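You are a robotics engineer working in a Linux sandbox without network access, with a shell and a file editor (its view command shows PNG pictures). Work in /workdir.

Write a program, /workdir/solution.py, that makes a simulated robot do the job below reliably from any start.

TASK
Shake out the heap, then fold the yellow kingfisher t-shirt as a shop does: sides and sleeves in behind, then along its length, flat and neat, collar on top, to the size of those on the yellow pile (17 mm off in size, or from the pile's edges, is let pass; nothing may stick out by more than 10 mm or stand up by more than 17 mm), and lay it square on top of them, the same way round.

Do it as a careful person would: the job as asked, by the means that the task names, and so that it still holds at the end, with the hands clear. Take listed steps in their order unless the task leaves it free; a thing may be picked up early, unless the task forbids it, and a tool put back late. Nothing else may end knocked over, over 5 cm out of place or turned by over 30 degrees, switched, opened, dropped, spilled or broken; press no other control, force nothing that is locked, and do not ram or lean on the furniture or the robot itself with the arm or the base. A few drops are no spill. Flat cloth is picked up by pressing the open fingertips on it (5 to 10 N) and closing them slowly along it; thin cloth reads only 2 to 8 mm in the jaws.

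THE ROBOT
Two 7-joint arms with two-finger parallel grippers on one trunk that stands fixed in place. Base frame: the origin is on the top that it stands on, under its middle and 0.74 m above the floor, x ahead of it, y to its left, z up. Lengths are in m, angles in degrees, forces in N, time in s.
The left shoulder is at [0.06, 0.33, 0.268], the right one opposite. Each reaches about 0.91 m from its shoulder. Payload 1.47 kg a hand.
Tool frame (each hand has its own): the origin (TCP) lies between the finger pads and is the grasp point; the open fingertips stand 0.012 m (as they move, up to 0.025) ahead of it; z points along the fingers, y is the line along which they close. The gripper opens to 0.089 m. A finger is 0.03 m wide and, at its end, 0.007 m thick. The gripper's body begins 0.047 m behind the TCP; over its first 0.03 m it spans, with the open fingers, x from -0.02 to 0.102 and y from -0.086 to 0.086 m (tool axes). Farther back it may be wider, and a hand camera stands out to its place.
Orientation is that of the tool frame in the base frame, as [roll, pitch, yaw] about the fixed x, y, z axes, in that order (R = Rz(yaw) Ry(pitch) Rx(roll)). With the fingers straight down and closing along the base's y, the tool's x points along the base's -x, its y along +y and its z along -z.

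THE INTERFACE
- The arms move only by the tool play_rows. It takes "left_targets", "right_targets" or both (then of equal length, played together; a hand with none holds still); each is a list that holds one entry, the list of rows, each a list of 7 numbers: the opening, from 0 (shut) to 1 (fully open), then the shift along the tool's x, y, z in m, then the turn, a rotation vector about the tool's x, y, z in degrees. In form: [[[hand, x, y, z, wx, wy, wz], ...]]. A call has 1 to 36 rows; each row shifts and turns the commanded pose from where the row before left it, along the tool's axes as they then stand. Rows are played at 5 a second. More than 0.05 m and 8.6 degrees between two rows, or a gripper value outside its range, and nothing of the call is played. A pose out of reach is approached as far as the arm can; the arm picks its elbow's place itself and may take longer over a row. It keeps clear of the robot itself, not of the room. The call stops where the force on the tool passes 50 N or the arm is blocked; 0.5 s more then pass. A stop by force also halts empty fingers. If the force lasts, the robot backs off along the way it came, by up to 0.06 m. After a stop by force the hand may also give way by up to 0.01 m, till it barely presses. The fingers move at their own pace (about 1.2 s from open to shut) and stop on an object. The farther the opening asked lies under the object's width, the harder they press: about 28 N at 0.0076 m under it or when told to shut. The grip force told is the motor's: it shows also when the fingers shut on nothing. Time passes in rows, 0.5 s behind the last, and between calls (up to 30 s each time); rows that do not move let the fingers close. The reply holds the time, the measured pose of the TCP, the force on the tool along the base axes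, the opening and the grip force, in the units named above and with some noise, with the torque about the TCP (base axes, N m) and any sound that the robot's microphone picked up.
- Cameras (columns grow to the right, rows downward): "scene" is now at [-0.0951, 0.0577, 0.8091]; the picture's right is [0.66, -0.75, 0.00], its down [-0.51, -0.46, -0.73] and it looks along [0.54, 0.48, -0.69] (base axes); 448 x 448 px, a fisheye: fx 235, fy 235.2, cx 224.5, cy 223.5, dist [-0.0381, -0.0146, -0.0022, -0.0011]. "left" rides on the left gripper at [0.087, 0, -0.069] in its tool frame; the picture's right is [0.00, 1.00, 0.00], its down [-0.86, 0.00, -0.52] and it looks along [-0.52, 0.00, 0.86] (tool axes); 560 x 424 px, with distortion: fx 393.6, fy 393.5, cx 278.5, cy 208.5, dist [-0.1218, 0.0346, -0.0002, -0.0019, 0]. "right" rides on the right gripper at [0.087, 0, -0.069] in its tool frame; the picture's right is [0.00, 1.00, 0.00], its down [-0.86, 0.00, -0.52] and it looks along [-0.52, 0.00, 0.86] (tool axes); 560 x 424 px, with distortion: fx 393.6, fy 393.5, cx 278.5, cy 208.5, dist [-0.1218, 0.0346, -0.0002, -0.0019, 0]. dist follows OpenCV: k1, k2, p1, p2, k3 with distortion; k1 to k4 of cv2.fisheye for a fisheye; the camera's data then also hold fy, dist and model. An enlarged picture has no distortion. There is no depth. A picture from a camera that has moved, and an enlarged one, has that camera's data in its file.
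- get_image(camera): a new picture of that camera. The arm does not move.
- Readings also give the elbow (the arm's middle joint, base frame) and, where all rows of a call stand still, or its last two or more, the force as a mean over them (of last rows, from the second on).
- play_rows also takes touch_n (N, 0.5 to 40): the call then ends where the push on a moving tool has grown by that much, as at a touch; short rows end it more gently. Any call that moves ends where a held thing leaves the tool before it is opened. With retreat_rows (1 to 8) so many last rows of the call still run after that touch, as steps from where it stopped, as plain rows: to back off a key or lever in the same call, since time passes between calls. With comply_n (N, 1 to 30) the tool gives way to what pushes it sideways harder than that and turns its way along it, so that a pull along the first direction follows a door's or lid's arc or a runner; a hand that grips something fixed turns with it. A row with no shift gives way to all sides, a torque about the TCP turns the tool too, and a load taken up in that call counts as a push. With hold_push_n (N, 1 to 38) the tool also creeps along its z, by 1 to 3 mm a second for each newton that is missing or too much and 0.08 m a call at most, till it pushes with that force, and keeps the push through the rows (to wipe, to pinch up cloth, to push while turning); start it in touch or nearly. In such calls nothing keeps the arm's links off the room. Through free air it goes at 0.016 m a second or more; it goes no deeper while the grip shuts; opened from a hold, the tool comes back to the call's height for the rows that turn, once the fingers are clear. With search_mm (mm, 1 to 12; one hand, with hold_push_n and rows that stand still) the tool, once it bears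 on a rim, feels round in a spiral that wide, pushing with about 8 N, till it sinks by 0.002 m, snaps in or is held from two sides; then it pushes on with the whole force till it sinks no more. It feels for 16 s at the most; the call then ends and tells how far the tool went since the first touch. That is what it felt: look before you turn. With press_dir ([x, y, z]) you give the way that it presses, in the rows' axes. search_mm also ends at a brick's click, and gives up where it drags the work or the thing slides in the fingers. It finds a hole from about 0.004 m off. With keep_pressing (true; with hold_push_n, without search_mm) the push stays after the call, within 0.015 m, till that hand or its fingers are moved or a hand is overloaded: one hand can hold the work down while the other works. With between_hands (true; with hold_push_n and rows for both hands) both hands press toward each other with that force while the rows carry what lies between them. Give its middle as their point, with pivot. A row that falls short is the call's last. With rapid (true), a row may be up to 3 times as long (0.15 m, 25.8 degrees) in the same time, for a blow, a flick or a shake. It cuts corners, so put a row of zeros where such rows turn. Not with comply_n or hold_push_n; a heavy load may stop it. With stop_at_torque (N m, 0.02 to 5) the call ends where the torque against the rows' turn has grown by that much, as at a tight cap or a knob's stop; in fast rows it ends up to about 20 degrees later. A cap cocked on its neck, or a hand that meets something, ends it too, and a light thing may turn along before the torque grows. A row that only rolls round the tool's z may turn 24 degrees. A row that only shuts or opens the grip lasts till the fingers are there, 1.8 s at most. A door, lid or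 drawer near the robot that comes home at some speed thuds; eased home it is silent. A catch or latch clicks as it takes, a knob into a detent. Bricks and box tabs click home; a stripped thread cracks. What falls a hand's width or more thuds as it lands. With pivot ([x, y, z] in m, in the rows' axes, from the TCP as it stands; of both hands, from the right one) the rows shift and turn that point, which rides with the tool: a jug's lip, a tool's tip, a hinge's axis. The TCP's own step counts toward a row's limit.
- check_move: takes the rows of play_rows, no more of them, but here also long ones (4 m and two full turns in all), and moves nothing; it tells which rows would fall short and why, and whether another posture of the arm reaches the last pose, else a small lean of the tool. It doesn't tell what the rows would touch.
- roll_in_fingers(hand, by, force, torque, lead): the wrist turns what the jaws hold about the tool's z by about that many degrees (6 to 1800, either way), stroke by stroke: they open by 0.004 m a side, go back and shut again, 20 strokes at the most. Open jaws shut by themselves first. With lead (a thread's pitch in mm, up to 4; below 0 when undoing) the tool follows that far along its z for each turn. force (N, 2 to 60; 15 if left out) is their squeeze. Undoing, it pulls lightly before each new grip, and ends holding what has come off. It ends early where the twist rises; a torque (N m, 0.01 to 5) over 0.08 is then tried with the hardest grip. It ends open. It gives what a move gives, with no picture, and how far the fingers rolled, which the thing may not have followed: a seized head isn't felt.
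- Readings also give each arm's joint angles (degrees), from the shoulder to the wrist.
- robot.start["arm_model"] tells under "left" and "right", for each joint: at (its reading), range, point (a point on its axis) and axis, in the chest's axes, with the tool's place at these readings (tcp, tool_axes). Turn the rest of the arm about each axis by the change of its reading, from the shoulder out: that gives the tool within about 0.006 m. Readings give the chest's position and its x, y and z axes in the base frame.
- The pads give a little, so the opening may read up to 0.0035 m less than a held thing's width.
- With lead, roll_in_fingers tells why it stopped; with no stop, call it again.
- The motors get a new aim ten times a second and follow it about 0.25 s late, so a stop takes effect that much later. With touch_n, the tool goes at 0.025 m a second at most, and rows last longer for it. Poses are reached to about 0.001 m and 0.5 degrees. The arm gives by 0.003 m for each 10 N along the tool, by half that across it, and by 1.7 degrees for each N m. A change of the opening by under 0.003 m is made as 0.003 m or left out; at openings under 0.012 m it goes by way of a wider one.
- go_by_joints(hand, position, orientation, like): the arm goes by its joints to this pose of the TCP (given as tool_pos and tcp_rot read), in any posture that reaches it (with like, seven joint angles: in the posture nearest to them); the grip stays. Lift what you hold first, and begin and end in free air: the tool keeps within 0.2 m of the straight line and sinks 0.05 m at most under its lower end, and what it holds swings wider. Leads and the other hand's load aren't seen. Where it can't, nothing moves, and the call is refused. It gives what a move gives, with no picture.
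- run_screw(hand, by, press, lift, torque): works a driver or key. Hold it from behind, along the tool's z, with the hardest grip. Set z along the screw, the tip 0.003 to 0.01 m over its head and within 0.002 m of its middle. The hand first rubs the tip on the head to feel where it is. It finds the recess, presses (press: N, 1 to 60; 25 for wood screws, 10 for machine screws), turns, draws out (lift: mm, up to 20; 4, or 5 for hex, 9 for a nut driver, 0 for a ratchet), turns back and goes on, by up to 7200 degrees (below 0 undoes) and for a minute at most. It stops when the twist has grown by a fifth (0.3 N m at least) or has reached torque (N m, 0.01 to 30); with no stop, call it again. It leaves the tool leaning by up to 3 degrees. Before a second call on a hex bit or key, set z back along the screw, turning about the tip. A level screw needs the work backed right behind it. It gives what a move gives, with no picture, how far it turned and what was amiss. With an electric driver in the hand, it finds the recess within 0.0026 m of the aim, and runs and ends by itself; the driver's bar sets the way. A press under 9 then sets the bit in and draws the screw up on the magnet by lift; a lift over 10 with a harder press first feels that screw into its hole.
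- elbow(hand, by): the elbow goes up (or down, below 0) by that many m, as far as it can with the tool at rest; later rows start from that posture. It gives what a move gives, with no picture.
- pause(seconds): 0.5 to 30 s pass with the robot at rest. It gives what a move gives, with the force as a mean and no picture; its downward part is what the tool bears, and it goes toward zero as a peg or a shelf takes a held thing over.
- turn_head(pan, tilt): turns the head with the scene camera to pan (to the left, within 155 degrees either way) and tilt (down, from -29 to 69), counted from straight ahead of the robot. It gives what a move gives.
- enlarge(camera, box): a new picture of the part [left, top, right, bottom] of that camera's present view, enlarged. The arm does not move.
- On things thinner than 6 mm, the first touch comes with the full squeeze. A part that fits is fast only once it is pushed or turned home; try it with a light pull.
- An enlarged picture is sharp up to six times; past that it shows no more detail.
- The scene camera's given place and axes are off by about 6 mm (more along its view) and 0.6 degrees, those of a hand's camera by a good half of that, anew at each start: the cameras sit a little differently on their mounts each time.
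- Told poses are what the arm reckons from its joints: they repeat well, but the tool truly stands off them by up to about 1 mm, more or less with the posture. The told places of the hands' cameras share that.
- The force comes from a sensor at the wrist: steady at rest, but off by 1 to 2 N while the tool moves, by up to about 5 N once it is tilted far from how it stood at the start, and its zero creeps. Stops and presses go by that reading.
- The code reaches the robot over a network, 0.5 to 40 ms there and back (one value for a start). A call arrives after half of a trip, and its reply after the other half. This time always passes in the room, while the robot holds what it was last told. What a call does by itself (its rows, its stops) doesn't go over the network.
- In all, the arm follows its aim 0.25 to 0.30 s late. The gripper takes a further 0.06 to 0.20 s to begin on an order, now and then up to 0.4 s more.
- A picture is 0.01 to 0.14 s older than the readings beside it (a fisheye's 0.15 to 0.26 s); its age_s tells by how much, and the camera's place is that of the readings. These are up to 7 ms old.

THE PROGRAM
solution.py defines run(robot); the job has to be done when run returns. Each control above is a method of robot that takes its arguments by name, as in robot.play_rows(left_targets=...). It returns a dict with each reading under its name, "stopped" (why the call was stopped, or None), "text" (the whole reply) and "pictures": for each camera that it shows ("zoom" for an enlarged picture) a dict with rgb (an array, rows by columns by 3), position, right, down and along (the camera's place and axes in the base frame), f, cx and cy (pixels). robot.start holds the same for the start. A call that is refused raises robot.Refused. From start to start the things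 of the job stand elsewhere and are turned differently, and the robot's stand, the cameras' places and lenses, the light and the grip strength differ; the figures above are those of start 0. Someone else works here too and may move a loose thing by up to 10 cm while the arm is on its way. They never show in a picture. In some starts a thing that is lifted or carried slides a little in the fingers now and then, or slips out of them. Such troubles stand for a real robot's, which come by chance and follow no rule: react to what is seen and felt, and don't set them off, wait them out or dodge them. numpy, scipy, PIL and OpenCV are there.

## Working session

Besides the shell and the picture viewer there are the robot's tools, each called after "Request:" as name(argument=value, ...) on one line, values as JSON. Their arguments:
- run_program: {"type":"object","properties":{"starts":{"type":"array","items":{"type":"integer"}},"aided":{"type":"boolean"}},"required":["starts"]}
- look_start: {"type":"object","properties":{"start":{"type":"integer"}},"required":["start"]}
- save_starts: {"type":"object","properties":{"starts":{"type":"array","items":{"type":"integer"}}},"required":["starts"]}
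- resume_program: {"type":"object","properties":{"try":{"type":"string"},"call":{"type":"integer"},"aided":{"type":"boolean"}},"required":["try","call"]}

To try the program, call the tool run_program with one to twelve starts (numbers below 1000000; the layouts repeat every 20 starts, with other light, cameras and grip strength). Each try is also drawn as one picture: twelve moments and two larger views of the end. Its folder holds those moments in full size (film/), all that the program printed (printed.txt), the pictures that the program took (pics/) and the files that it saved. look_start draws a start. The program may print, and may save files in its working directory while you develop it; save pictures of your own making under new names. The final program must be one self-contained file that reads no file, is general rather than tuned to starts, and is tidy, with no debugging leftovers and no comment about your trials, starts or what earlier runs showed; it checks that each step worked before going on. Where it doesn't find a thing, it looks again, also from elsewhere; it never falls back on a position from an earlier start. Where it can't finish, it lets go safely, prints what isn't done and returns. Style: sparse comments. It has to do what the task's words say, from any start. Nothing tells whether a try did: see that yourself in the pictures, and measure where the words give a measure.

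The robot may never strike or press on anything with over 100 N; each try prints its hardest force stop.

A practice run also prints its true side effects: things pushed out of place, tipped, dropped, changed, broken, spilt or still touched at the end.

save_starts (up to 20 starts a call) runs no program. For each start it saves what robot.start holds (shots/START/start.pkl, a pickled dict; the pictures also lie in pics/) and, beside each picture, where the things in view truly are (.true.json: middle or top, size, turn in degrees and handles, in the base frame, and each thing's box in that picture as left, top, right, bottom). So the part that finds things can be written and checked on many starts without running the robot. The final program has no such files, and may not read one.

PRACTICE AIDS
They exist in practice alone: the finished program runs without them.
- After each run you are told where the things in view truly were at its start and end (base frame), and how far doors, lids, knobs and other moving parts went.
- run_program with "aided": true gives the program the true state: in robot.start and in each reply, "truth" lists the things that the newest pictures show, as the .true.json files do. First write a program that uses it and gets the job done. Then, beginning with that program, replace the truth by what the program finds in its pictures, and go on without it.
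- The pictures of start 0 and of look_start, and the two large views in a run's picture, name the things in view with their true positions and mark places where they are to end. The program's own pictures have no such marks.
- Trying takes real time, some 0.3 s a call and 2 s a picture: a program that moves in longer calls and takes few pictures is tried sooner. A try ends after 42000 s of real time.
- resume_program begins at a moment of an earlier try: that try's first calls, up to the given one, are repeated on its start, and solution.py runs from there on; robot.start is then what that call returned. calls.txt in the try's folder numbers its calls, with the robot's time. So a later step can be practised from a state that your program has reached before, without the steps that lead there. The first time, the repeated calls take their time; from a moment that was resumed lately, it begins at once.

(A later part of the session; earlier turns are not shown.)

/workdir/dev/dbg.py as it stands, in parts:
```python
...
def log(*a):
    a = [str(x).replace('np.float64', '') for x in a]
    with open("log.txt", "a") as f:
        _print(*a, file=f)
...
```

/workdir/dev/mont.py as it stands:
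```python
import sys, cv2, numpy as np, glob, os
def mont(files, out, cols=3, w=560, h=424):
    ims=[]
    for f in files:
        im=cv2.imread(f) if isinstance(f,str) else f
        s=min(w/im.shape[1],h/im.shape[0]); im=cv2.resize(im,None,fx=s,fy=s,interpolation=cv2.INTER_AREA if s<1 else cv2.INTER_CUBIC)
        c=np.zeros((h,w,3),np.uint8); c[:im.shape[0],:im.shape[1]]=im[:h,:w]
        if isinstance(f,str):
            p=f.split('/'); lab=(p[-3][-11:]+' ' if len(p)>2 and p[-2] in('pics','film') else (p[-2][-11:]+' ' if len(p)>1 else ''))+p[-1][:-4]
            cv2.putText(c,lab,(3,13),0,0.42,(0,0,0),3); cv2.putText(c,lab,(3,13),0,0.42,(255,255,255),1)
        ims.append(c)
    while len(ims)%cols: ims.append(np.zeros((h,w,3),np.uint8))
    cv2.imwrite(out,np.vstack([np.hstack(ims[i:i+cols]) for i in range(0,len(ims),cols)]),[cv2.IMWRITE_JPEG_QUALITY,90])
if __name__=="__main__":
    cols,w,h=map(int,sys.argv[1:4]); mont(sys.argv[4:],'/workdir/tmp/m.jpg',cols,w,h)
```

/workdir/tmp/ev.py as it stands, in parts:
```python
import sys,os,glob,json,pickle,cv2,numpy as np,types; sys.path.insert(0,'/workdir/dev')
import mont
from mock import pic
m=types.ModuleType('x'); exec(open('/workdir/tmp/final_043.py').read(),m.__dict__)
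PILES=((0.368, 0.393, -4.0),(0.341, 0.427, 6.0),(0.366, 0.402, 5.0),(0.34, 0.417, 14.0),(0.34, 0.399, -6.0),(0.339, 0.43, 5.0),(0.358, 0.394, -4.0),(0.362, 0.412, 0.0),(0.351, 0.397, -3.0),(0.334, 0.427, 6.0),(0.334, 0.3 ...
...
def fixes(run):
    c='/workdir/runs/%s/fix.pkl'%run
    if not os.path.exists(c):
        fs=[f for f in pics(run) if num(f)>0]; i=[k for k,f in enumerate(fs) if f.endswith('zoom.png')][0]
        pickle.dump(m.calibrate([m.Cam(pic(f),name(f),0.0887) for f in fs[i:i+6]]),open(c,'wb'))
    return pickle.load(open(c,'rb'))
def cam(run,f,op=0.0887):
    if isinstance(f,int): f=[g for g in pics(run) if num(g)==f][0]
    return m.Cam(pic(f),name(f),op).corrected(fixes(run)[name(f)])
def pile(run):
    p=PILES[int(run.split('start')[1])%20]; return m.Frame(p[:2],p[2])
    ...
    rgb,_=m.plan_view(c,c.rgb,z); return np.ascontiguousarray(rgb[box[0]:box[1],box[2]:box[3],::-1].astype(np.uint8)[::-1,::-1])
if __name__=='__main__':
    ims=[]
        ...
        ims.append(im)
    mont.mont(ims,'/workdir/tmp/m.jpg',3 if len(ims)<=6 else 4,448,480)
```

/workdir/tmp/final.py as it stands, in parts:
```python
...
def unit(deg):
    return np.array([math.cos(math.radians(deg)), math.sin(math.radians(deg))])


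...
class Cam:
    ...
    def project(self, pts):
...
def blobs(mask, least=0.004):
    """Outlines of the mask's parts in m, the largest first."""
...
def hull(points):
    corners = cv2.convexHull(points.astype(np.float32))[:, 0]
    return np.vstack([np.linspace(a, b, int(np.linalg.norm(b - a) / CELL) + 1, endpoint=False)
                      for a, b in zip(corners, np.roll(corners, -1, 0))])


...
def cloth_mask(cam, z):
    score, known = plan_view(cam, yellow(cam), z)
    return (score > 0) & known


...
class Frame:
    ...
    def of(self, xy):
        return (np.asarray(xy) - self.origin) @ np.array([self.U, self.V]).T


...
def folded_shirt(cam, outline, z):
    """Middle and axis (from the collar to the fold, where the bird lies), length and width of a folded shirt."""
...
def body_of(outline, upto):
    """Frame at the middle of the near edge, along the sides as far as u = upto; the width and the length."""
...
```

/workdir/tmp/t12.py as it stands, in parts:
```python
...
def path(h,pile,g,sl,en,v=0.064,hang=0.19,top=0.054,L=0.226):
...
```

```bash
cd /workdir && for r in 043_start517 043_start514 043_start508 043_start501; do echo == $r; ls runs/$r/pics | awk -F_ '{printf "%s_%s ", $1, substr($2,1,1)}' | tail -c 600; echo; done; grep -n "" runs/043_start517/calls.txt | sed -n 125,175p | cut -c1-200
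```

```text
== 043_start517
000_l 000_l 000_r 000_r 000_s 000_s 005_s 005_s 006_z 006_z 007_z 007_z 009_r 009_r 012_r 012_r 016_l 016_l 019_l 019_l 021_l 021_l 024_l 024_l 026_s 026_s 027_z 027_z 029_l 029_l 036_z 036_z 054_z 054_z 062_s 062_s 063_z 063_z 068_z 068_z 074_z 074_z 082_s 082_s 083_z 083_z 088_z 088_z 094_z 094_z 102_s 102_s 103_z 103_z 111_s 111_s 112_z 112_z 116_z 116_z 133_s 133_s 134_z 134_z 138_z 138_z 151_s 151_s 152_z 152_z 156_z 156_z 166_z 166_z 173_s 173_s 174_z 174_z 182_l 182_l 184_l 184_l 186_s 186_s 187_z 187_z 191_z 191_z 198_z 198_z 200_z 200_z 235_l 235_l 237_s 237_s 
== 043_start514
378_l 378_l 383_z 383_z 390_z 390_z 397_s 397_s 398_z 398_z 400_r 400_r 405_z 405_z 415_z 415_z 422_s 422_s 423_z 423_z 425_l 425_l 430_z 430_z 436_z 436_z 443_s 443_s 444_z 444_z 446_l 446_l 451_z 451_z 458_z 458_z 464_s 464_s 465_z 465_z 467_l 467_l 472_z 472_z 483_z 483_z 489_s 489_s 490_z 490_z 494_z 494_z 499_z 499_z 505_s 505_s 506_z 506_z 513_s 513_s 514_z 514_z 518_z 518_z 529_s 529_s 530_z 530_z 534_z 534_z 545_s 545_s 546_z 546_z 550_z 550_z 554_z 554_z 560_s 560_s 561_z 561_z 568_l 568_l 570_l 570_l 572_s 572_s 573_z 573_z 577_z 577_z 581_z 581_z 583_z 583_z 615_l 615_l 617_s 617_s 
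== 043_start508
006_z 006_z 007_z 007_z 009_r 009_r 012_r 012_r 016_l 016_l 018_l 018_l 021_l 021_l 023_l 023_l 025_s 025_s 026_z 026_z 028_l 028_l 035_z 035_z 052_z 052_z 060_s 060_s 061_z 061_z 066_z 066_z 072_z 072_z 080_s 080_s 081_z 081_z 089_s 089_s 090_z 090_z 095_z 095_z 109_s 109_s 110_z 110_z 114_z 114_z 128_s 128_s 129_z 129_z 133_z 133_z 145_s 145_s 146_z 146_z 147_s 147_s 148_z 148_z 152_z 152_z 164_s 164_s 165_z 165_z 166_s 166_s 167_z 167_z 171_z 171_z 176_z 176_z 184_s 184_s 185_z 185_z 193_l 193_l 195_l 195_l 197_s 197_s 198_z 198_z 202_z 202_z 209_z 209_z 211_z 211_z 242_l 242_l 245_s 245_s 
== 043_start501
000_l 000_l 000_r 000_r 000_s 000_s 005_s 005_s 006_z 006_z 007_z 007_z 009_r 009_r 012_r 012_r 016_l 016_l 019_l 019_l 021_l 021_l 023_l 023_l 026_s 026_s 027_z 027_z 029_l 029_l 036_z 036_z 052_z 052_z 060_s 060_s 061_z 061_z 066_z 066_z 072_z 072_z 080_s 080_s 081_z 081_z 086_z 086_z 092_z 092_z 100_s 100_s 101_z 101_z 109_s 109_s 110_z 110_z 114_z 114_z 128_s 128_s 129_z 129_z 133_z 133_z 146_s 146_s 147_z 147_z 151_z 151_z 158_z 158_z 165_s 165_s 166_z 166_z 174_l 174_l 176_l 176_l 178_s 178_s 179_z 179_z 183_z 183_z 188_z 188_z 190_z 190_z 222_l 222_l 225_s 225_s 
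125:125 248.0 s enlarge
126:126 252.0 s go_by_joints
127:127 255.7 s go_by_joints
128:128 257.0 s play_rows
129:129 257.0 s enlarge
130:130 258.5 s play_rows
131:131 260.9 s play_rows
132:132 262.1 s play_rows
133:133 263.2 s play_rows
134:134 264.2 s play_rows
135:135 265.5 s play_rows
136:136 267.9 s play_rows
137:137 270.3 s play_rows
138:138 270.3 s enlarge
139:139 275.6 s play_rows
140:140 277.9 s play_rows
141:141 279.3 s play_rows
142:142 283.1 s go_by_joints
143:143 286.9 s go_by_joints
144:144 286.9 s get_image
145:145 287.2 s enlarge
146:146 290.1 s go_by_joints
147:147 298.7 s play_rows
148:148 301.2 s play_rows
149:149 302.2 s play_rows
150:150 304.1 s go_by_joints
151:151 306.9 s go_by_joints
152:152 306.9 s get_image
153:153 308.3 s go_by_joints
154:154 308.4 s get_image
155:155 311.0 s go_by_joints
156:156 311.0 s get_image
157:157 311.3 s enlarge
158:158 315.3 s go_by_joints
159:159 318.8 s go_by_joints
160:160 320.0 s play_rows
161:161 320.0 s enlarge
162:162 321.6 s play_rows
163:163 324.0 s play_rows
164:164 325.1 s play_rows
165:165 326.3 s play_rows
166:166 329.5 s play_rows
167:167 329.5 s enlarge
168:168 333.6 s play_rows
169:169 333.6 s enlarge
170:170 337.4 s play_rows
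171:171 340.2 s play_rows
172:172 343.0 s play_rows
173:173 347.3 s go_by_joints
174:174 349.9 s go_by_joints
175:175 351.0 s play_rows
```

```bash
cd /workdir && for r in runs/041_* runs/042_*; do echo == $r; grep -E "^(package|hem behind|before crease|lines|hem now|strip|MISS|UPSET|over|REPORT)" $r/log.txt | tail -9 | cut -c1-220; done
```

```text
== runs/041_start401
strip [ 0.0878 -0.0025] 1.1 0.1974 0.4464 [(0.02, (0.0913), (-0.0925)), (0.1, (0.096), (-0.0958)), (0.2, (0.1021), (-0.1007)), (0.3, (0.0999), (-0.1006)), (0.35, (0.0976), (-0.1012)), (0.4, (0.0818), (-0.1008))]
lines {'left': (0.0347), 'right': (0.0435)}
hem now [0.2455893  0.01205137] -0.8450389703711149 0.0019136196775681356
before crease [0.23169311 0.00747664] 0.7661059112226896 0.22960380406144143
package [0.3478 0.0104] -0.0 0.2038 0.2256
hem behind tips 0.009962509045028378 line 0.04496250904502838
REPORT pile [0.341, 0.427, 0.043] 96.0 corners [[103.0, -100.0], [103.0, 97.0], [-97.0, 91.0], [-86.0, -91.0]] neck [-109.    1.] own [[-71.0, -11.0], [-91.0, 37.0], [57.0, 5.0], [-1.0, 9.0]] top 0.09 centre [14. -1.] 0.
REPORT pile [0.341, 0.427, 0.043] 96.0 corners [[106.0, -102.0], [109.0, 97.0], [-97.0, 92.0], [-85.0, -94.0]] neck [-108.    0.] own [[-71.0, -11.0], [-88.0, 35.0], [56.0, 4.0], [2.0, 13.0]] top 0.08 centre [15. -2.] 0.
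over [0.0027 0.02   0.0089 0.0216] 0.02781956627398338
== runs/041_start406
strip [ 0.1054 -0.0111] -5.5 0.1883 0.4418 [(0.02, (0.0922), (-0.0888)), (0.1, (0.0943), (-0.093)), (0.2, (0.0975), (-0.0977)), (0.3, (0.0937), (-0.0933)), (0.35, (0.0923), (-0.0932)), (0.4, (0.0839), (-0.0904))]
lines {'left': (0.0341), 'right': (0.0342)}
hem now [ 0.24236847 -0.01157746] -8.440468903480959 -0.0031057906744549678
before crease [ 0.2344068 -0.0071875] -8.913158520130247 0.2210541902284855
package [ 0.3431 -0.0249] -8.5 0.1948 0.2233
hem behind tips 0.010793811416509924 line 0.04579381141650993
REPORT pile [0.358, 0.394, 0.043] 86.0 corners [[111.0, -94.0], [101.0, 100.0], [-95.0, 81.0], [-82.0, -89.0]] neck [-105.   -7.] own [[-61.0, -11.0], [-86.0, 34.0], [51.0, -27.0], [33.0, 43.0]] top 0.095 centre [19. -3.
REPORT pile [0.358, 0.394, 0.043] 86.0 corners [[117.0, -94.0], [104.0, 101.0], [-95.0, 81.0], [-81.0, -93.0]] neck [-101.  -11.] own [[-63.0, -13.0], [-85.0, 35.0], [49.0, -25.0], [33.0, 43.0]] top 0.082 centre [21. -3.
over [0.0103 0.0127 0.0029 0.0115] 0.03082314238718444
== runs/041_start409
strip [ 0.0971 -0.0121] -1.6 0.19 0.4447 [(0.02, (0.0918), (-0.0864)), (0.1, (0.094), (-0.0938)), (0.2, (0.0952), (-0.0958)), (0.3, (0.0965), (-0.0959)), (0.35, (0.0951), (-0.0962)), (0.4, (0.0875), (-0.0944))]
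lines {'left': (0.0372), 'right': (0.0401)}
hem now [ 0.24231584 -0.0329632 ] -0.13666183926077766 0.003485411038385889
before crease [ 0.23568924 -0.03251899] -1.160996253631771 0.21879553307834246
package [ 0.3429 -0.0341] -1.3 0.1897 0.2252
hem behind tips 0.013030626885469604 line 0.04803062688546961
REPORT pile [0.334, 0.427, 0.043] 96.0 corners [[109.0, -94.0], [108.0, 90.0], [-88.0, 88.0], [-89.0, -83.0]] neck [-106.   -3.] own [[-77.0, -16.0], [-91.0, 26.0], [50.0, 13.0], [12.0, 40.0]] top 0.095 centre [16. -2.] 
REPORT pile [0.334, 0.427, 0.043] 96.0 corners [[114.0, -95.0], [110.0, 90.0], [-88.0, 88.0], [-89.0, -87.0]] neck [-106.   -4.] own [[-75.0, -17.0], [-91.0, 25.0], [48.0, 12.0], [11.0, 41.0]] top 0.085 centre [16. -3.] 
over [0.0057 0.0097 0.0029 0.0103] 0.02971891354282602
== runs/041_start411
UPSET in spread the shirt could not be spread out
UPSET in spread a move ended early (it fell short)
== runs/041_start413
strip [ 0.1037 -0.0129] -2.0 0.1826 0.4417 [(0.02, (0.0918), (-0.0875)), (0.1, (0.0907), (-0.0903)), (0.2, (0.0901), (-0.093)), (0.3, (0.092), (-0.091)), (0.35, (0.091), (-0.0917)), (0.4, (0.0859), (-0.0896))]
lines {'left': (0.0437), 'right': (0.034)}
hem now [ 0.24064506 -0.00994774] -3.674050888758402 -0.007326135702304464
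before crease [ 0.2359263  -0.00773998] -4.632440305869565 0.2202326908806403
package [ 0.3455 -0.0173] -3.2 0.1862 0.2191
hem behind tips 0.0037658933875124867 line 0.04200000000000001
REPORT pile [0.338, 0.424, 0.043] 94.0 corners [[101.0, -100.0], [103.0, 92.0], [-87.0, 88.0], [-92.0, -77.0]] neck [-103.   -2.] own [[-67.0, -6.0], [-88.0, 21.0], [42.0, -16.0], [34.0, 43.0]] top 0.09 centre [20. -2.] 
REPORT pile [0.338, 0.424, 0.043] 94.0 corners [[104.0, -102.0], [109.0, 91.0], [-88.0, 88.0], [-91.0, -80.0]] neck [-100.   -4.] own [[-66.0, -6.0], [-89.0, 22.0], [43.0, -16.0], [34.0, 43.0]] top 0.081 centre [21. -2.]
over [ 0.0069  0.0109 -0.0028  0.0131] 0.029361914257228314
== runs/041_start414
strip [ 0.1051 -0.0155] -4.0 0.1843 0.4449 [(0.02, (0.0882), (-0.0914)), (0.1, (0.0929), (-0.0929)), (0.2, (0.0916), (-0.0931)), (0.3, (0.092), (-0.092)), (0.35, (0.0925), (-0.0911)), (0.4, (0.0881), (-0.0951))]
lines {'left': (0.0422), 'right': (0.0372)}
hem now [ 0.24425246 -0.01696545] -4.781067587424407 -0.0034501697143080054
before crease [ 0.23447342 -0.01242058] -4.776422499230142 0.21875336457623337
package [ 0.3441 -0.0219] -5.5 0.1918 0.225
hem behind tips 0.016418652549588436 line 0.05141865254958844
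REPORT pile [0.337, 0.412, 0.043] 81.0 corners [[104.0, 96.0], [-92.0, 85.0], [-80.0, -89.0], [114.0, -90.0]] neck [-108.  -11.] own [[-75.0, -16.0], [-92.0, 30.0], [13.0, -17.0], [44.0, 24.0]] top 0.088 centre [15. -2.]
REPORT pile [0.337, 0.412, 0.043] 81.0 corners [[105.0, 95.0], [-93.0, 86.0], [-80.0, -90.0], [116.0, -90.0]] neck [-104.  -11.] own [[-77.0, -14.0], [-91.0, 29.0], [11.0, -19.0], [46.0, 22.0]] top 0.08 centre [16. -1.] 
over [0.0099 0.0119 0.0048 0.0107] 0.03140342751273738
== runs/042_start407
lines {'left': (0.034), 'right': (0.0377)}
MISS ['right']
hem now [ 0.2450475  -0.04239837] -0.41026749725896045 0.004786941834671606
before crease [ 0.23175813 -0.04191601] -0.03030704422627138 0.22720326527097143
package [ 0.3449 -0.0408] 0.2 0.1804 0.222
hem behind tips 0.00808568612013344 line 0.04308568612013344
REPORT pile [0.362, 0.412, 0.043] 90.0 corners [[98.0, -87.0], [106.0, 88.0], [-113.0, 65.0], [-89.0, -78.0]] neck [-109.   11.] own [[-79.0, -11.0], [-82.0, 21.0], [62.0, -35.0], [-23.0, 66.0]] top 0.09 centre [14.  3.]
REPORT pile [0.362, 0.412, 0.043] 90.0 corners [[104.0, -87.0], [111.0, 86.0], [-112.0, 65.0], [-91.0, -80.0]] neck [-109.   10.] own [[-79.0, -12.0], [-82.0, 21.0], [60.0, -33.0], [-23.0, 66.0]] top 0.083 centre [15.  2
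over [ 0.0051  0.0078  0.004  -0.001 ] 0.029600444511794718
== runs/042_start415
strip [ 0.0965 -0.0076] -5.7 0.1773 0.4401 [(0.02, (0.0807), (-0.0893)), (0.1, (0.0884), (-0.0883)), (0.2, (0.0911), (-0.0911)), (0.3, (0.0882), (-0.089)), (0.35, (0.086), (-0.0877)), (0.4, (0.0754), (-0.0842))]
lines {'left': (0.034), 'right': (0.0371)}
hem now [ 0.24317768 -0.01490368] -7.3189270621467575 -0.00037298122488932145
before crease [ 0.2299483  -0.01438038] -5.971361540565985 0.2242941402737828
package [ 0.3417 -0.0266] -7.2 0.1869 0.2229
hem behind tips 0.011866903212598257 line 0.04686690321259826
REPORT pile [0.354, 0.395, 0.043] 95.0 corners [[111.0, -86.0], [103.0, 90.0], [-93.0, 81.0], [-96.0, -76.0]] neck [-108.   -1.] own [[-64.0, -8.0], [-82.0, 28.0], [59.0, -31.0], [12.0, 52.0]] top 0.091 centre [17. -2.] 
REPORT pile [0.354, 0.395, 0.043] 95.0 corners [[114.0, -86.0], [107.0, 90.0], [-92.0, 82.0], [-92.0, -82.0]] neck [-105.   -4.] own [[-65.0, -10.0], [-81.0, 29.0], [59.0, -30.0], [12.0, 53.0]] top 0.082 centre [18. -3.]
over [0.0069 0.0051 0.0066 0.0066] 0.028922922420286216
== runs/042_start416
strip [ 0.1044 -0.0046] -5.6 0.1781 0.4428 [(0.02, (0.0875), (-0.0874)), (0.1, (0.0896), (-0.0859)), (0.2, (0.0894), (-0.0911)), (0.3, (0.0897), (-0.0887)), (0.35, (0.0859), (-0.0877)), (0.4, (0.0771), (-0.0798))]
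lines {'left': (0.034), 'right': (0.0342)}
hem now [0.24525265 0.01244484] -9.531223685976517 -0.003831896853283717
before crease [0.23749902 0.01479422] -9.408339028530934 0.21477684689406282
package [ 0.343  -0.0019] -8.9 0.1865 0.2206
hem behind tips 0.01382864555049601 line 0.048828645550496014
REPORT pile [0.35, 0.413, 0.043] 83.0 corners [[103.0, 81.0], [-107.0, 66.0], [-82.0, -81.0], [101.0, -93.0]] neck [-109.    4.] own [[-61.0, -10.0], [-84.0, 28.0], [33.0, -44.0], [27.0, 47.0]] top 0.097 centre [14. -1.]
REPORT pile [0.35, 0.413, 0.043] 83.0 corners [[108.0, 81.0], [-89.0, 85.0], [-83.0, -86.0], [107.0, -94.0]] neck [-109.    2.] own [[-63.0, -11.0], [-84.0, 28.0], [33.0, -43.0], [25.0, 48.0]] top 0.086 centre [15. -2.] 
over [0.0034 0.0062 0.0074 0.0073] 0.03130417305228249
== runs/042_start417
strip [ 0.0965 -0.0057] -5.3 0.1809 0.4459 [(0.02, (0.087), (-0.0879)), (0.1, (0.0897), (-0.0896)), (0.2, (0.0917), (-0.0921)), (0.3, (0.091), (-0.09)), (0.35, (0.0898), (-0.091)), (0.4, (0.0884), (-0.0882))]
lines {'left': (0.0393), 'right': (0.0365)}
hem now [ 0.24437387 -0.00184939] -7.89632641958826 -0.004242184037286028
before crease [2.33906137e-01 1.65475193e-04] -6.782520310582896 0.22704247185719553
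package [ 0.3453 -0.0128] -7.8 0.1884 0.2252
hem behind tips 0.00882247508183956 line 0.04382247508183956
UPSET in stack a move ended early (stopped in row 4 (right hand): the force on the tool passed its limit at 73 N (the readings are from after the stop) (hand on the other arm); the commanded pose is now the measured one)
UPSET in spread something hard lies under the fingers
== runs/042_start418
strip [ 0.1019 -0.0118] -2.9 0.1758 0.4412 [(0.02, (0.0838), (-0.0843)), (0.1, (0.087), (-0.0878)), (0.2, (0.0895), (-0.0893)), (0.3, (0.0879), (-0.0874)), (0.35, (0.0869), (-0.0874)), (0.4, (0.0829), (-0.0804))]
lines {'left': (0.0342), 'right': (0.034)}
hem now [ 0.24013252 -0.00983975] -4.783584351858709 -0.0021609742843820305
before crease [ 0.22883888 -0.00840143] -5.085446621116181 0.22422741624806541
package [ 0.3431 -0.0182] -4.7 0.1769 0.2222
hem behind tips 0.009372772548914277 line 0.04437277254891428
REPORT pile [0.335, 0.392, 0.043] 97.0 corners [[105.0, -89.0], [107.0, 89.0], [-91.0, 84.0], [-90.0, -77.0]] neck [-106.    1.] own [[-66.0, -1.0], [-86.0, 28.0], [39.0, 0.0], [4.0, 56.0]] top 0.094 centre [16.  0.] 0.0
REPORT pile [0.335, 0.392, 0.043] 97.0 corners [[109.0, -90.0], [110.0, 88.0], [-91.0, 86.0], [-90.0, -79.0]] neck [-105.   -0.] own [[-67.0, -2.0], [-85.0, 29.0], [41.0, -0.0], [4.0, 57.0]] top 0.084 centre [17. -0.] 0.
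over [0.0044 0.003  0.0056 0.0041] 0.0343016702530997
== runs/042_start419
strip [ 0.0976 -0.022 ] -4.4 0.1744 0.441 [(0.02, (0.0892), (-0.081)), (0.1, (0.0893), (-0.0888)), (0.2, (0.0874), (-0.088)), (0.3, (0.0845), (-0.0851)), (0.35, (0.0842), (-0.0844)), (0.4, (0.0782), (-0.0811))]
lines {'left': (0.034), 'right': (0.0374)}
hem now [ 0.24829009 -0.03983896] -4.137411831785634 0.0023517127502928705
before crease [ 0.22546147 -0.03291099] -5.083692439080927 0.22543536898801272
package [ 0.3381 -0.0432] -3.1 0.1813 0.2234
hem behind tips 0.02128533576397018 line 0.056285335763970185
REPORT pile [0.339, 0.413, 0.043] 91.0 corners [[111.0, -81.0], [106.0, 91.0], [-122.0, 56.0], [-100.0, -68.0]] neck [-106.   10.] own [[-56.0, -11.0], [-78.0, 22.0], [35.0, -54.0], [-11.0, 47.0]] top 0.091 centre [15.  
REPORT pile [0.339, 0.413, 0.043] 91.0 corners [[114.0, -82.0], [109.0, 90.0], [-123.0, 55.0], [-97.0, -73.0]] neck [-107.    6.] own [[-57.0, -12.0], [-79.0, 23.0], [33.0, -53.0], [-12.0, 48.0]] top 0.082 centre [16.  3
over [ 0.0097  0.0102  0.0097 -0.003 ] 0.03596873144666535
```

```bash
cd /workdir && cat > tmp/t50.py <<'EOF'
import sys; sys.path.insert(0,'/workdir/tmp'); sys.path.insert(0,'/workdir/dev')
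from ev import *
def local(c,f,z,ur=(-0.14,0.02),vr=(-0.12,0.12),res=0.0004):
    u,v=np.meshgrid(np.arange(ur[1],ur[0],-res),np.arange(vr[1],vr[0],-res),indexing='ij')
    pts=np.dstack([f.origin+u[...,None]*f.U+v[...,None]*f.V,np.full(u.shape,z)])
    im=np.ascontiguousarray(cv2.remap(c.rgb,c.project(pts).astype(np.float32),None,cv2.INTER_CUBIC)[:,:,::-1])
    px=lambda p:tuple(np.round([(vr[1]-f.of(p)[1])/res,(ur[1]-f.of(p)[0])/res]).astype(int))
    return im,px
def out(c,z):
    return [o for o in m.blobs(m.cloth_mask(c,z),0.01) if o[:,1].mean()<0.2][0]
if __name__=='__main__':
  ims=[]
  for run,(a,b,p) in {'043_start517':(166,174,187),'043_start514':(166,175,188),'043_start501':(158,166,179),'043_start508':(176,185,198)}.items():
    o=out(cam(run,a),0.005); hem=m.body_of(o,0.2)[0].origin
    g,_,L=m.body_of(out(cam(run,b),0.012),0.17); lower=L-g.of(hem)[0]
    c=cam(run,p); f,length,width=m.folded_shirt(c,m.hull(out(c,0.01)),0.01)
    hang=np.clip(lower-0.035,length-0.058,length-0.042)
    print(run,f.origin.round(4),round(f.angle,1),round(length,4),round(width,4),'hem behind',round(length-lower,4),'line',round(length-hang,4))
    im,px=local(c,f,0.003)
    for s in (1,-1):
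        at=f.at(length/2-hang,s*(0.0905-0.023)); n=m.unit(f.angle-18*s); t=m.unit(f.angle-18*s+90)
        for d in (0,-0.046):
            cv2.line(im,px(at+n*d-t*0.015),px(at+n*d+t*0.015),(255,0,0),1)
    cv2.line(im,px(f.at(length/2-lower,0.11)),px(f.at(length/2-lower,-0.11)),(0,0,255),1)
    cv2.putText(im,run,(4,20),0,0.6,(0,0,0),2)
    ims.append(im)
  mont.mont(ims,'/workdir/tmp/m.jpg',2,720,480)
EOF
python3 tmp/t50.py
```

```text
043_start517 [ 0.3456 -0.0257] -0.3 0.2237 0.1774 hem behind 0.0144 line 0.0494
043_start514 [ 0.3394 -0.0471] -6.8 0.2238 0.1858 hem behind 0.0148 line 0.0498
043_start501 [0.3378 0.0168] 5.2 0.2222 0.1778 hem behind 0.0092 line 0.0442
043_start508 [ 0.3331 -0.0661] -4.0 0.2222 0.1847 hem behind 0.0164 line 0.0514
```

View /workdir/tmp/m.jpg

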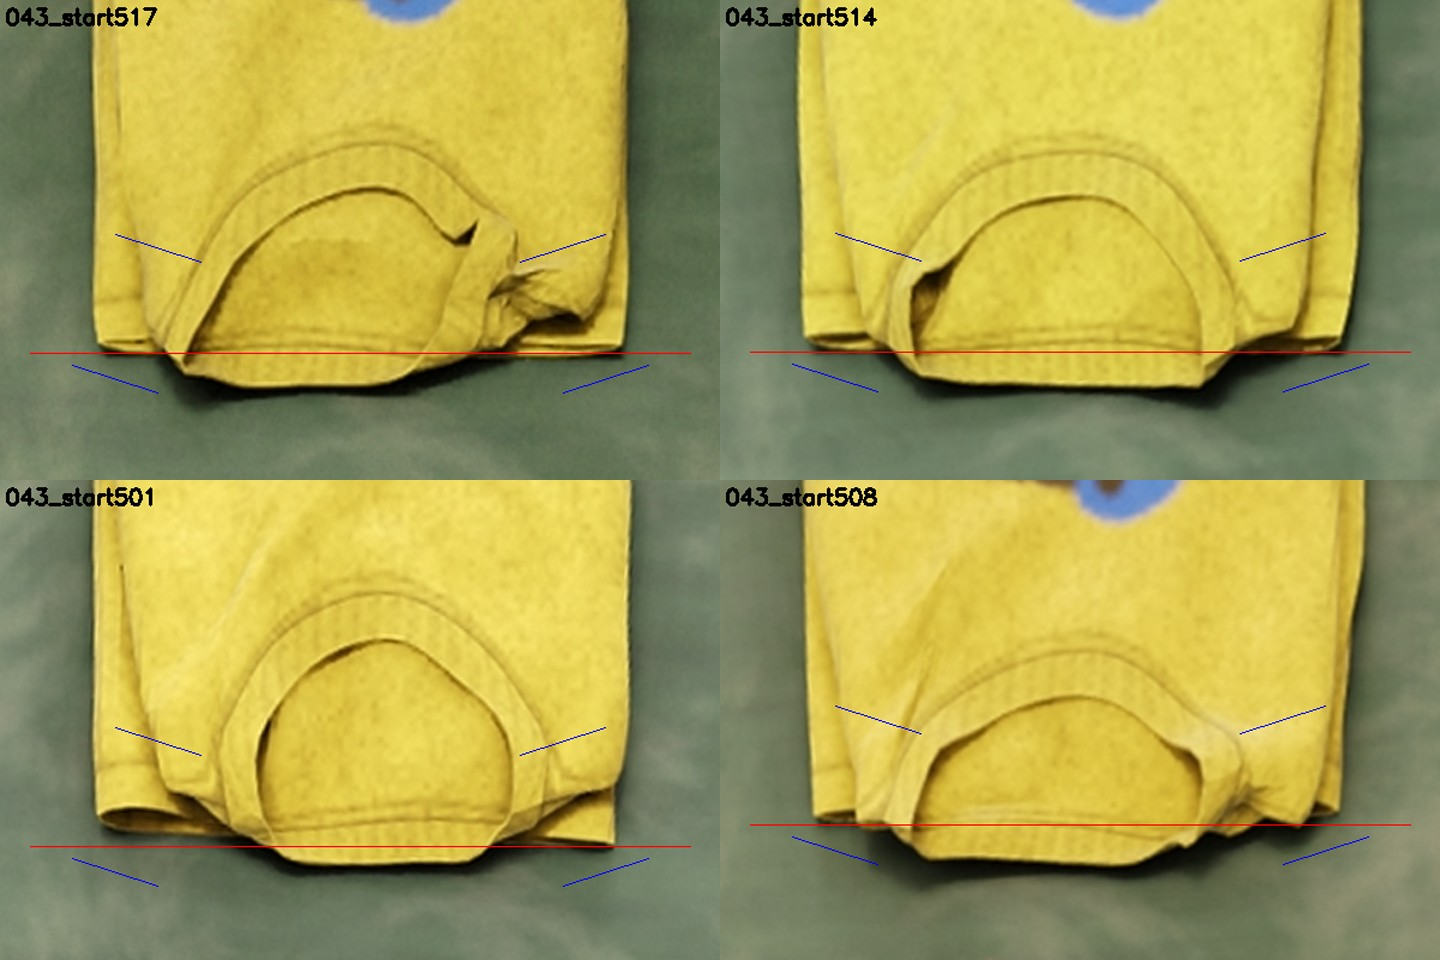

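```bash
cd /workdir && for r in runs/041_* runs/042_*; do echo == $r; awk '/^package/{p=1} p&&/^## (pressed|shut|lifted|still)/{print; getline; print; getline; print} /^## laid/{p=0}' $r/log.txt | grep -v "^##" | sed -E 's/elb.*//' | cut -c1-150 | head -8; done
```

```text
== runs/041_start401
    l [0.255, 0.0849, 0.0284] [252.0, 8.0, -2.0] F [-1.1, 0.3, 3.1] op 0.0464 0.3 
    r [0.2549, -0.0638, 0.0283] [108.0, 8.0, 2.0] F [-0.1, 0.2, 1.9] op 0.0468 0.5 
    l [0.2743, 0.0773, 0.03] [252.0, 11.0, -4.0] F [-3.2, 1.2, 10.0] op 0.0065 14.4 
    r [0.2746, -0.0568, 0.0296] [108.0, 11.0, 4.0] F [-3.9, -1.5, 15.1] op 0.005 18.0 
    l [0.4582, 0.0854, 0.2939] [269.0, 5.0, -18.0] F [-0.5, 0.1, -0.7] op 0.0047 27.6 
    r [0.4593, -0.0642, 0.2935] [91.0, 5.0, 18.0] F [0.0, 0.4, -0.7] op 0.004 28.0 
== runs/041_start406
    l [0.265, 0.0616, 0.0279] [244.0, 7.0, -4.0] F [-0.8, 1.6, 3.8] op 0.0464 0.3 
    r [0.2432, -0.0854, 0.028] [280.0, 8.0, 1.0] F [-0.3, -1.7, 3.1] op 0.0469 0.5 
    l [0.2839, 0.0545, 0.03] [244.0, 11.0, -5.0] F [-1.6, 10.9, 13.9] op 0.0059 15.9 
    r [0.2626, -0.0831, 0.0301] [280.0, 12.0, 2.0] F [-6.4, -11.0, 15.2] op 0.0059 12.8 
    l [0.4619, 0.0313, 0.2905] [261.0, 2.0, -18.0] F [-0.2, 0.1, -0.1] op 0.0059 16.0 
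    r [0.4405, -0.1143, 0.2906] [262.0, 8.0, 17.0] F [0.3, 0.0, -0.6] op 0.004 21.2 
== runs/041_start409
    l [0.2554, 0.0429, 0.0287] [251.0, 8.0, -3.0] F [-0.1, 0.3, 1.6] op 0.0464 0.6 
    r [0.252, -0.1074, 0.0288] [107.0, 8.0, 3.0] F [-0.1, 0.2, 1.8] op 0.0461 0.4 
    l [0.2748, 0.035, 0.0299] [251.0, 11.0, -4.0] F [-2.8, 1.3, 12.0] op 0.0061 12.0 
    r [0.2724, -0.0988, 0.0294] [107.0, 11.0, 3.0] F [-5.7, -1.4, 19.8] op 0.0077 14.3 
    l [0.4556, 0.0389, 0.2894] [268.0, 4.0, -18.0] F [0.0, -0.1, -0.4] op 0.0048 20.3 
    r [0.4516, -0.1118, 0.2897] [89.0, 5.0, 17.0] F [-0.6, 1.0, -0.3] op 0.0051 20.0 
== runs/041_start411
== runs/041_start413
    l [0.2566, 0.0629, 0.028] [249.0, 7.0, -3.0] F [0.2, -0.5, 2.3] op 0.0465 0.5 
    r [0.2497, -0.0871, 0.0284] [285.0, 8.0, 2.0] F [-0.2, -0.4, 2.7] op 0.0459 0.5 
    l [0.2764, 0.0582, 0.0296] [249.0, 11.0, -4.0] F [-1.3, 11.5, 12.7] op 0.005 27.3 
    r [0.2717, -0.0808, 0.0289] [285.0, 12.0, 3.0] F [-9.4, -14.5, 31.9] op 0.0063 19.6 
    l [0.4561, 0.0517, 0.292] [266.0, 4.0, -18.0] F [0.3, -0.4, 0.2] op 0.0043 28.0 
    r [0.4481, -0.0987, 0.2931] [268.0, 6.0, 18.0] F [0.1, -0.5, 0.0] op 0.004 28.3 
== runs/041_start414
    l [0.2661, 0.0605, 0.0281] [247.0, 7.0, -3.0] F [0.2, 1.8, 2.8] op 0.0464 0.2 
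    r [0.252, -0.0885, 0.0283] [283.0, 8.0, 2.0] F [-0.5, -1.7, 3.8] op 0.046 1.0 
    l [0.2862, 0.0539, 0.0299] [247.0, 11.0, -5.0] F [-0.5, 13.2, 17.6] op 0.0068 12.3 
    r [0.2737, -0.0838, 0.0297] [283.0, 12.0, 3.0] F [-5.9, -15.4, 27.3] op 0.0068 15.8 
    l [0.4611, 0.0416, 0.2876] [264.0, 3.0, -19.0] F [1.6, 0.3, 0.6] op 0.0052 21.5 
    r [0.4477, -0.1071, 0.2872] [265.0, 6.0, 17.0] F [-0.2, 0.3, -0.5] op 0.0044 21.9 
== runs/042_start407
    l [0.2521, 0.0332, 0.0288] [252.0, 8.0, -2.0] F [-0.7, 0.3, 3.9] op 0.046 0.6 
    r [0.2528, -0.1161, 0.0292] [108.0, 8.0, 3.0] F [-1.2, -0.8, 4.3] op 0.0464 0.6 
    l [0.2719, 0.0253, 0.0313] [252.0, 11.0, -4.0] F [-2.0, 0.6, 11.1] op 0.0044 23.8 
    r [0.2734, -0.1075, 0.0306] [108.0, 11.0, 4.0] F [-4.7, -2.4, 17.2] op 0.0052 14.5 
    l [0.453, 0.0344, 0.291] [270.0, 5.0, -18.0] F [0.1, -0.3, -0.3] op 0.0036 24.4 
    r [0.4534, -0.1166, 0.292] [91.0, 5.0, 18.0] F [-0.8, -0.4, 0.5] op 0.0044 23.6 
== runs/042_start415
    l [0.2624, 0.0591, 0.0282] [245.0, 7.0, -3.0] F [-0.5, 0.4, 4.2] op 0.0468 0.2 
    r [0.2438, -0.0896, 0.0288] [101.0, 8.0, 1.0] F [0.3, -0.5, 3.1] op 0.0463 0.8 
    l [0.2826, 0.0476, 0.03] [245.0, 11.0, -5.0] F [-3.7, 2.0, 16.0] op 0.0065 12.8 
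    r [0.2639, -0.0839, 0.0303] [101.0, 12.0, 2.0] F [-3.9, -1.3, 15.0] op 0.0065 10.3 
    l [0.4584, 0.0339, 0.2895] [262.0, 3.0, -19.0] F [0.1, -0.3, 0.0] op 0.0036 7.1 
    r [0.4392, -0.1148, 0.2903] [84.0, 8.0, 17.0] F [0.4, 0.4, -0.2] op 0.0043 21.6 
== runs/042_start416
    l [0.269, 0.0858, 0.028] [243.0, 7.0, -4.0] F [-0.9, 0.2, 2.2] op 0.0467 0.4 
    r [0.2458, -0.0628, 0.0279] [279.0, 8.0, 1.0] F [0.1, -1.1, 4.5] op 0.0464 0.5 
    l [0.2886, 0.0775, 0.0297] [243.0, 11.0, -5.0] F [-2.5, 9.9, 16.1] op 0.0061 15.3 
    r [0.2661, -0.0599, 0.0295] [279.0, 12.0, 2.0] F [-6.9, -10.8, 22.7] op 0.0052 17.0 
    l [0.4605, 0.0554, 0.2844] [260.0, 2.0, -19.0] F [-0.9, -0.2, -1.1] op 0.0049 28.0 
    r [0.438, -0.0953, 0.2841] [262.0, 8.0, 17.0] F [0.0, -0.1, -0.3] op 0.0035 28.2 
== runs/042_start417
    l [0.2623, 0.0736, 0.028] [244.0, 7.0, -3.0] F [-0.4, 1.0, 3.0] op 0.0456 0.1 
    r [0.243, -0.0745, 0.0286] [280.0, 8.0, 1.0] F [0.2, -0.7, 2.4] op 0.0468 0.5 
    l [0.46, 0.0534, 0.03] [122.0, -7.0, -4.0] F [-1.0, 0.8, 6.7] op 0.0319 1.3 
    r [0.2395, -0.0779, 0.0293] [306.0, 6.0, 5.0] F [0.4, -0.9, 5.2] op 0.0319 0.5 
    l [0.4499, 0.0467, 0.0308] [122.0, -10.0, -6.0] F [1.4, 1.4, 7.3] op 0.0025 8.9 
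    r [0.2507, -0.0695, 0.0302] [306.0, 10.0, 7.0] F [-1.9, -0.9, 8.7] op 0.0028 11.3 
    l [0.5512, -0.0171, 0.0262] [207.0, -1.0, 3.0] F [0.5, -0.2, 3.8] op 0.0319 0.0 
    r [0.2797, -0.1638, 0.0292] [207.0, -1.0, 3.0] F [-2.7, 0.2, 12.4] op 0.0328 2.1 
== runs/042_start418
    l [0.258, 0.0639, 0.0282] [247.0, 7.0, -3.0] F [0.0, 0.3, 2.1] op 0.0456 0.2 
    r [0.2455, -0.0854, 0.0285] [103.0, 8.0, 2.0] F [1.6, 0.0, 2.8] op 0.046 0.7 
    l [0.2769, 0.0547, 0.0297] [247.0, 11.0, -5.0] F [-1.7, 1.3, 10.1] op 0.0048 22.8 
    r [0.2666, -0.0788, 0.0299] [103.0, 12.0, 3.0] F [-1.8, 1.2, 13.9] op 0.0052 19.1 
    l [0.4559, 0.0486, 0.2884] [265.0, 4.0, -18.0] F [0.4, -0.2, -0.4] op 0.004 27.6 
    r [0.4454, -0.1016, 0.2877] [86.0, 6.0, 18.0] F [2.0, 0.3, -1.0] op 0.004 27.6 
== runs/042_start419
    l [0.2622, 0.0361, 0.0286] [249.0, 7.0, -3.0] F [-0.9, 0.9, 3.9] op 0.0463 0.1 
    r [0.2544, -0.114, 0.0282] [285.0, 8.0, 2.0] F [-0.4, 0.1, 3.5] op 0.046 0.8 
    l [0.2816, 0.0309, 0.03] [249.0, 11.0, -4.0] F [-1.7, 9.2, 12.9] op 0.0073 17.1 
    r [0.2743, -0.1092, 0.0297] [285.0, 12.0, 3.0] F [-5.5, -9.8, 19.9] op 0.0047 28.3 
    l [0.4508, 0.0259, 0.2773] [266.0, 4.0, -18.0] F [-0.6, -0.1, -0.2] op 0.0068 14.9 
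    r [0.4424, -0.1249, 0.2774] [268.0, 6.0, 18.0] F [0.0, 0.6, -0.2] op 0.0044 27.7 
```

```bash
cd /workdir && ls runs/043_start514/pics | grep png | awk -F_ '$1>185 && $1<230' | tr '\n' ' '; python3 dev/mont.py 4 440 440 runs/043_start517/pics/{191,198,200}_zoom.png runs/043_start517/pics/235_left.png runs/043_start514/pics/19[0-9]_zoom.png runs/043_start508/pics/{209,211}_zoom.png
```

```text
187_scene.png 188_zoom.png 192_zoom.png 197_zoom.png 203_scene.png 204_zoom.png 206_right.png 211_zoom.png 228_scene.png 229_zoom.png 
```

View /workdir/tmp/m.jpg

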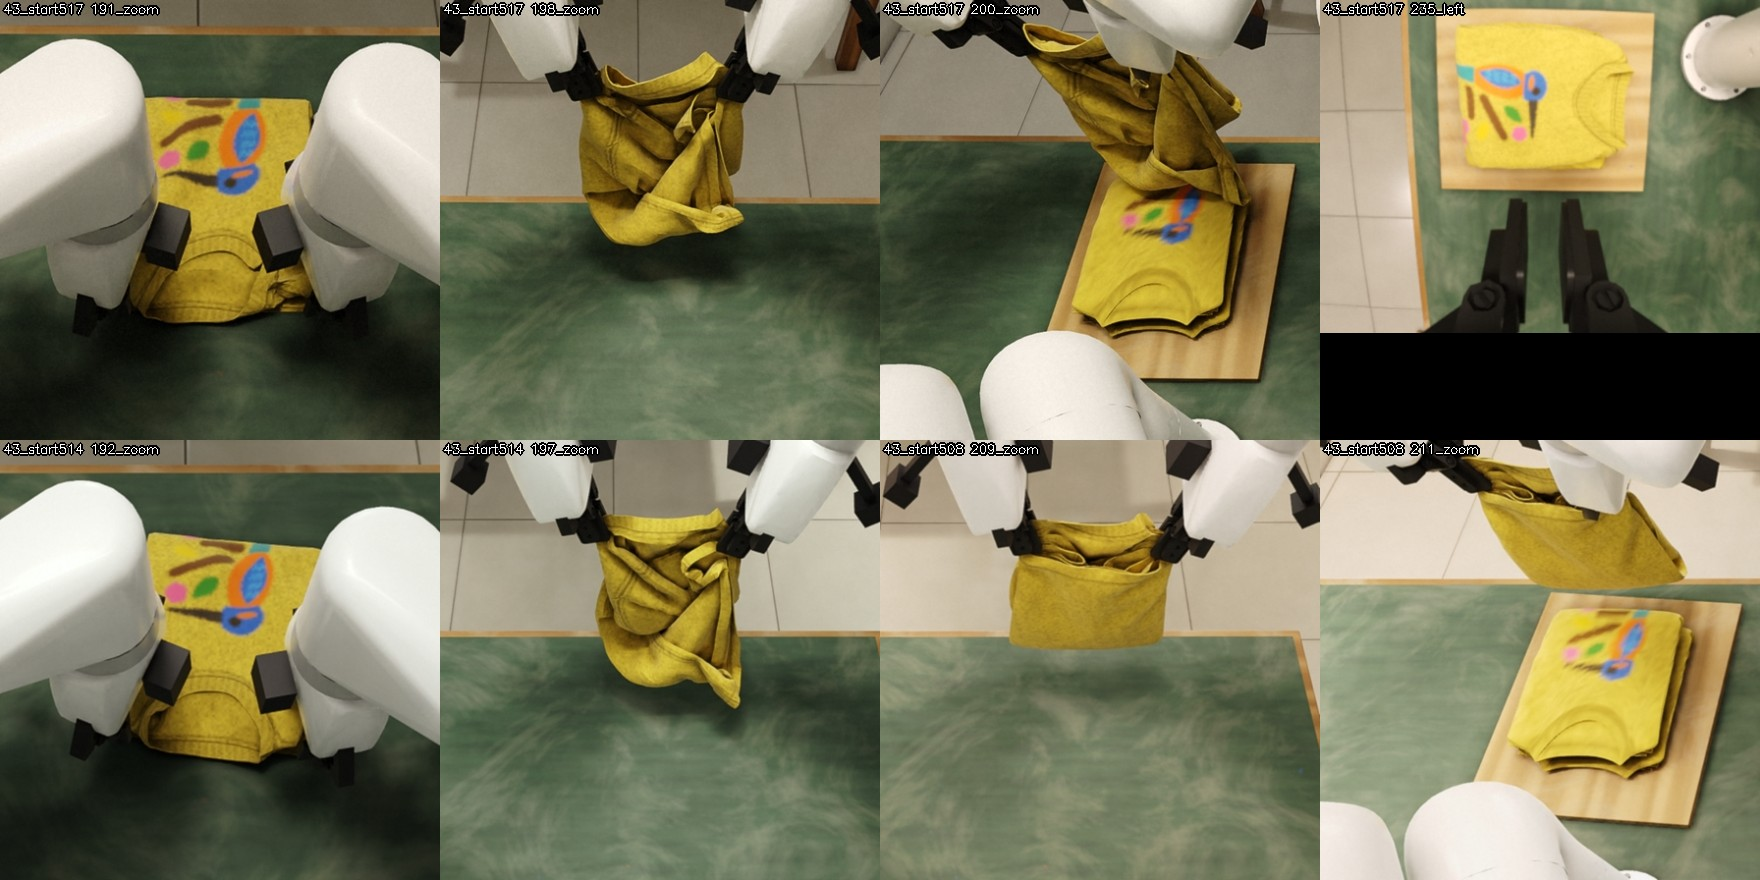

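```bash
cd /workdir && cat > tmp/mkstate.py <<'EOF'
# usage: mkstate.py run step call [under]  -> appends a STATE line to the run's log.txt
import sys; sys.path.insert(0,'/workdir/tmp')
from ev import *
run,step,call=sys.argv[1:4]; under=float(sys.argv[4]) if len(sys.argv)>4 else None
t=[l.split()[1] for l in open('/workdir/runs/%s/calls.txt'%run) if l.split()[0]==call][0]
f=pile(run)
st=dict(fix={k:v.round(6).tolist() for k,v in fixes(run).items()},pile=[f.origin.tolist(),float(f.angle),0.221,0.181,0.048],under=under)
open('/workdir/runs/%s/log.txt'%run,'a').write('STATE before %s clock %s %r\n'%(step,t,st))
EOF
grep -h "^pile" runs/042_*/log.txt | head -12; sed -n 150,172p runs/043_start514/calls.txt; cat dev/mk.sh
```

```text
pile [0.3607 0.4101] 0.2 [0.2207 0.1794 0.048 ]
pile [0.3615 0.4101] 0.1 [0.2211 0.1803 0.046 ]
pile [0.354  0.3935] 4.5 [0.2193 0.1792 0.049 ]
pile [0.3531 0.3933] 5.9 [0.2211 0.1803 0.047 ]
pile [0.3486 0.4127] -6.9 [0.2187 0.1802 0.048 ]
pile [0.3487 0.4124] -6.9 [0.2193 0.1806 0.047 ]
pile [0.3364 0.4072] -0.3 [0.2184 0.1797 0.048 ]
pile [0.3349 0.4073] -0.2 [0.2218 0.1815 0.044 ]
pile [0.3356 0.3909] 6.4 [0.2219 0.1814 0.042 ]
pile [0.3352 0.3912] 6.5 [0.2221 0.1806 0.044 ]
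pile [0.3398 0.4111] 0.3 [0.2208 0.1808 0.045 ]
pile [0.3395 0.411 ] 0.4 [0.2208 0.181  0.044 ]
150 281.6 s go_by_joints
151 289.6 s play_rows
152 292.8 s play_rows
153 293.8 s play_rows
154 295.7 s go_by_joints
155 298.5 s go_by_joints
156 298.5 s get_image
157 299.8 s go_by_joints
158 299.8 s get_image
159 302.4 s go_by_joints
160 302.4 s get_image
161 302.7 s enlarge
162 306.6 s go_by_joints
163 310.2 s go_by_joints
164 311.4 s play_rows
165 311.4 s enlarge
166 312.8 s play_rows
167 315.2 s play_rows
168 318.4 s play_rows
169 318.4 s enlarge
170 321.6 s play_rows
171 323.4 s play_rows
172 324.9 s play_rows
#!/bin/sh
cd /workdir; cat dev/base.py dev/arm.py dev/stage.py dev/see.py dev/job.py dev/dbg.py "$@" > solution.py; python3 -m py_compile solution.py
```

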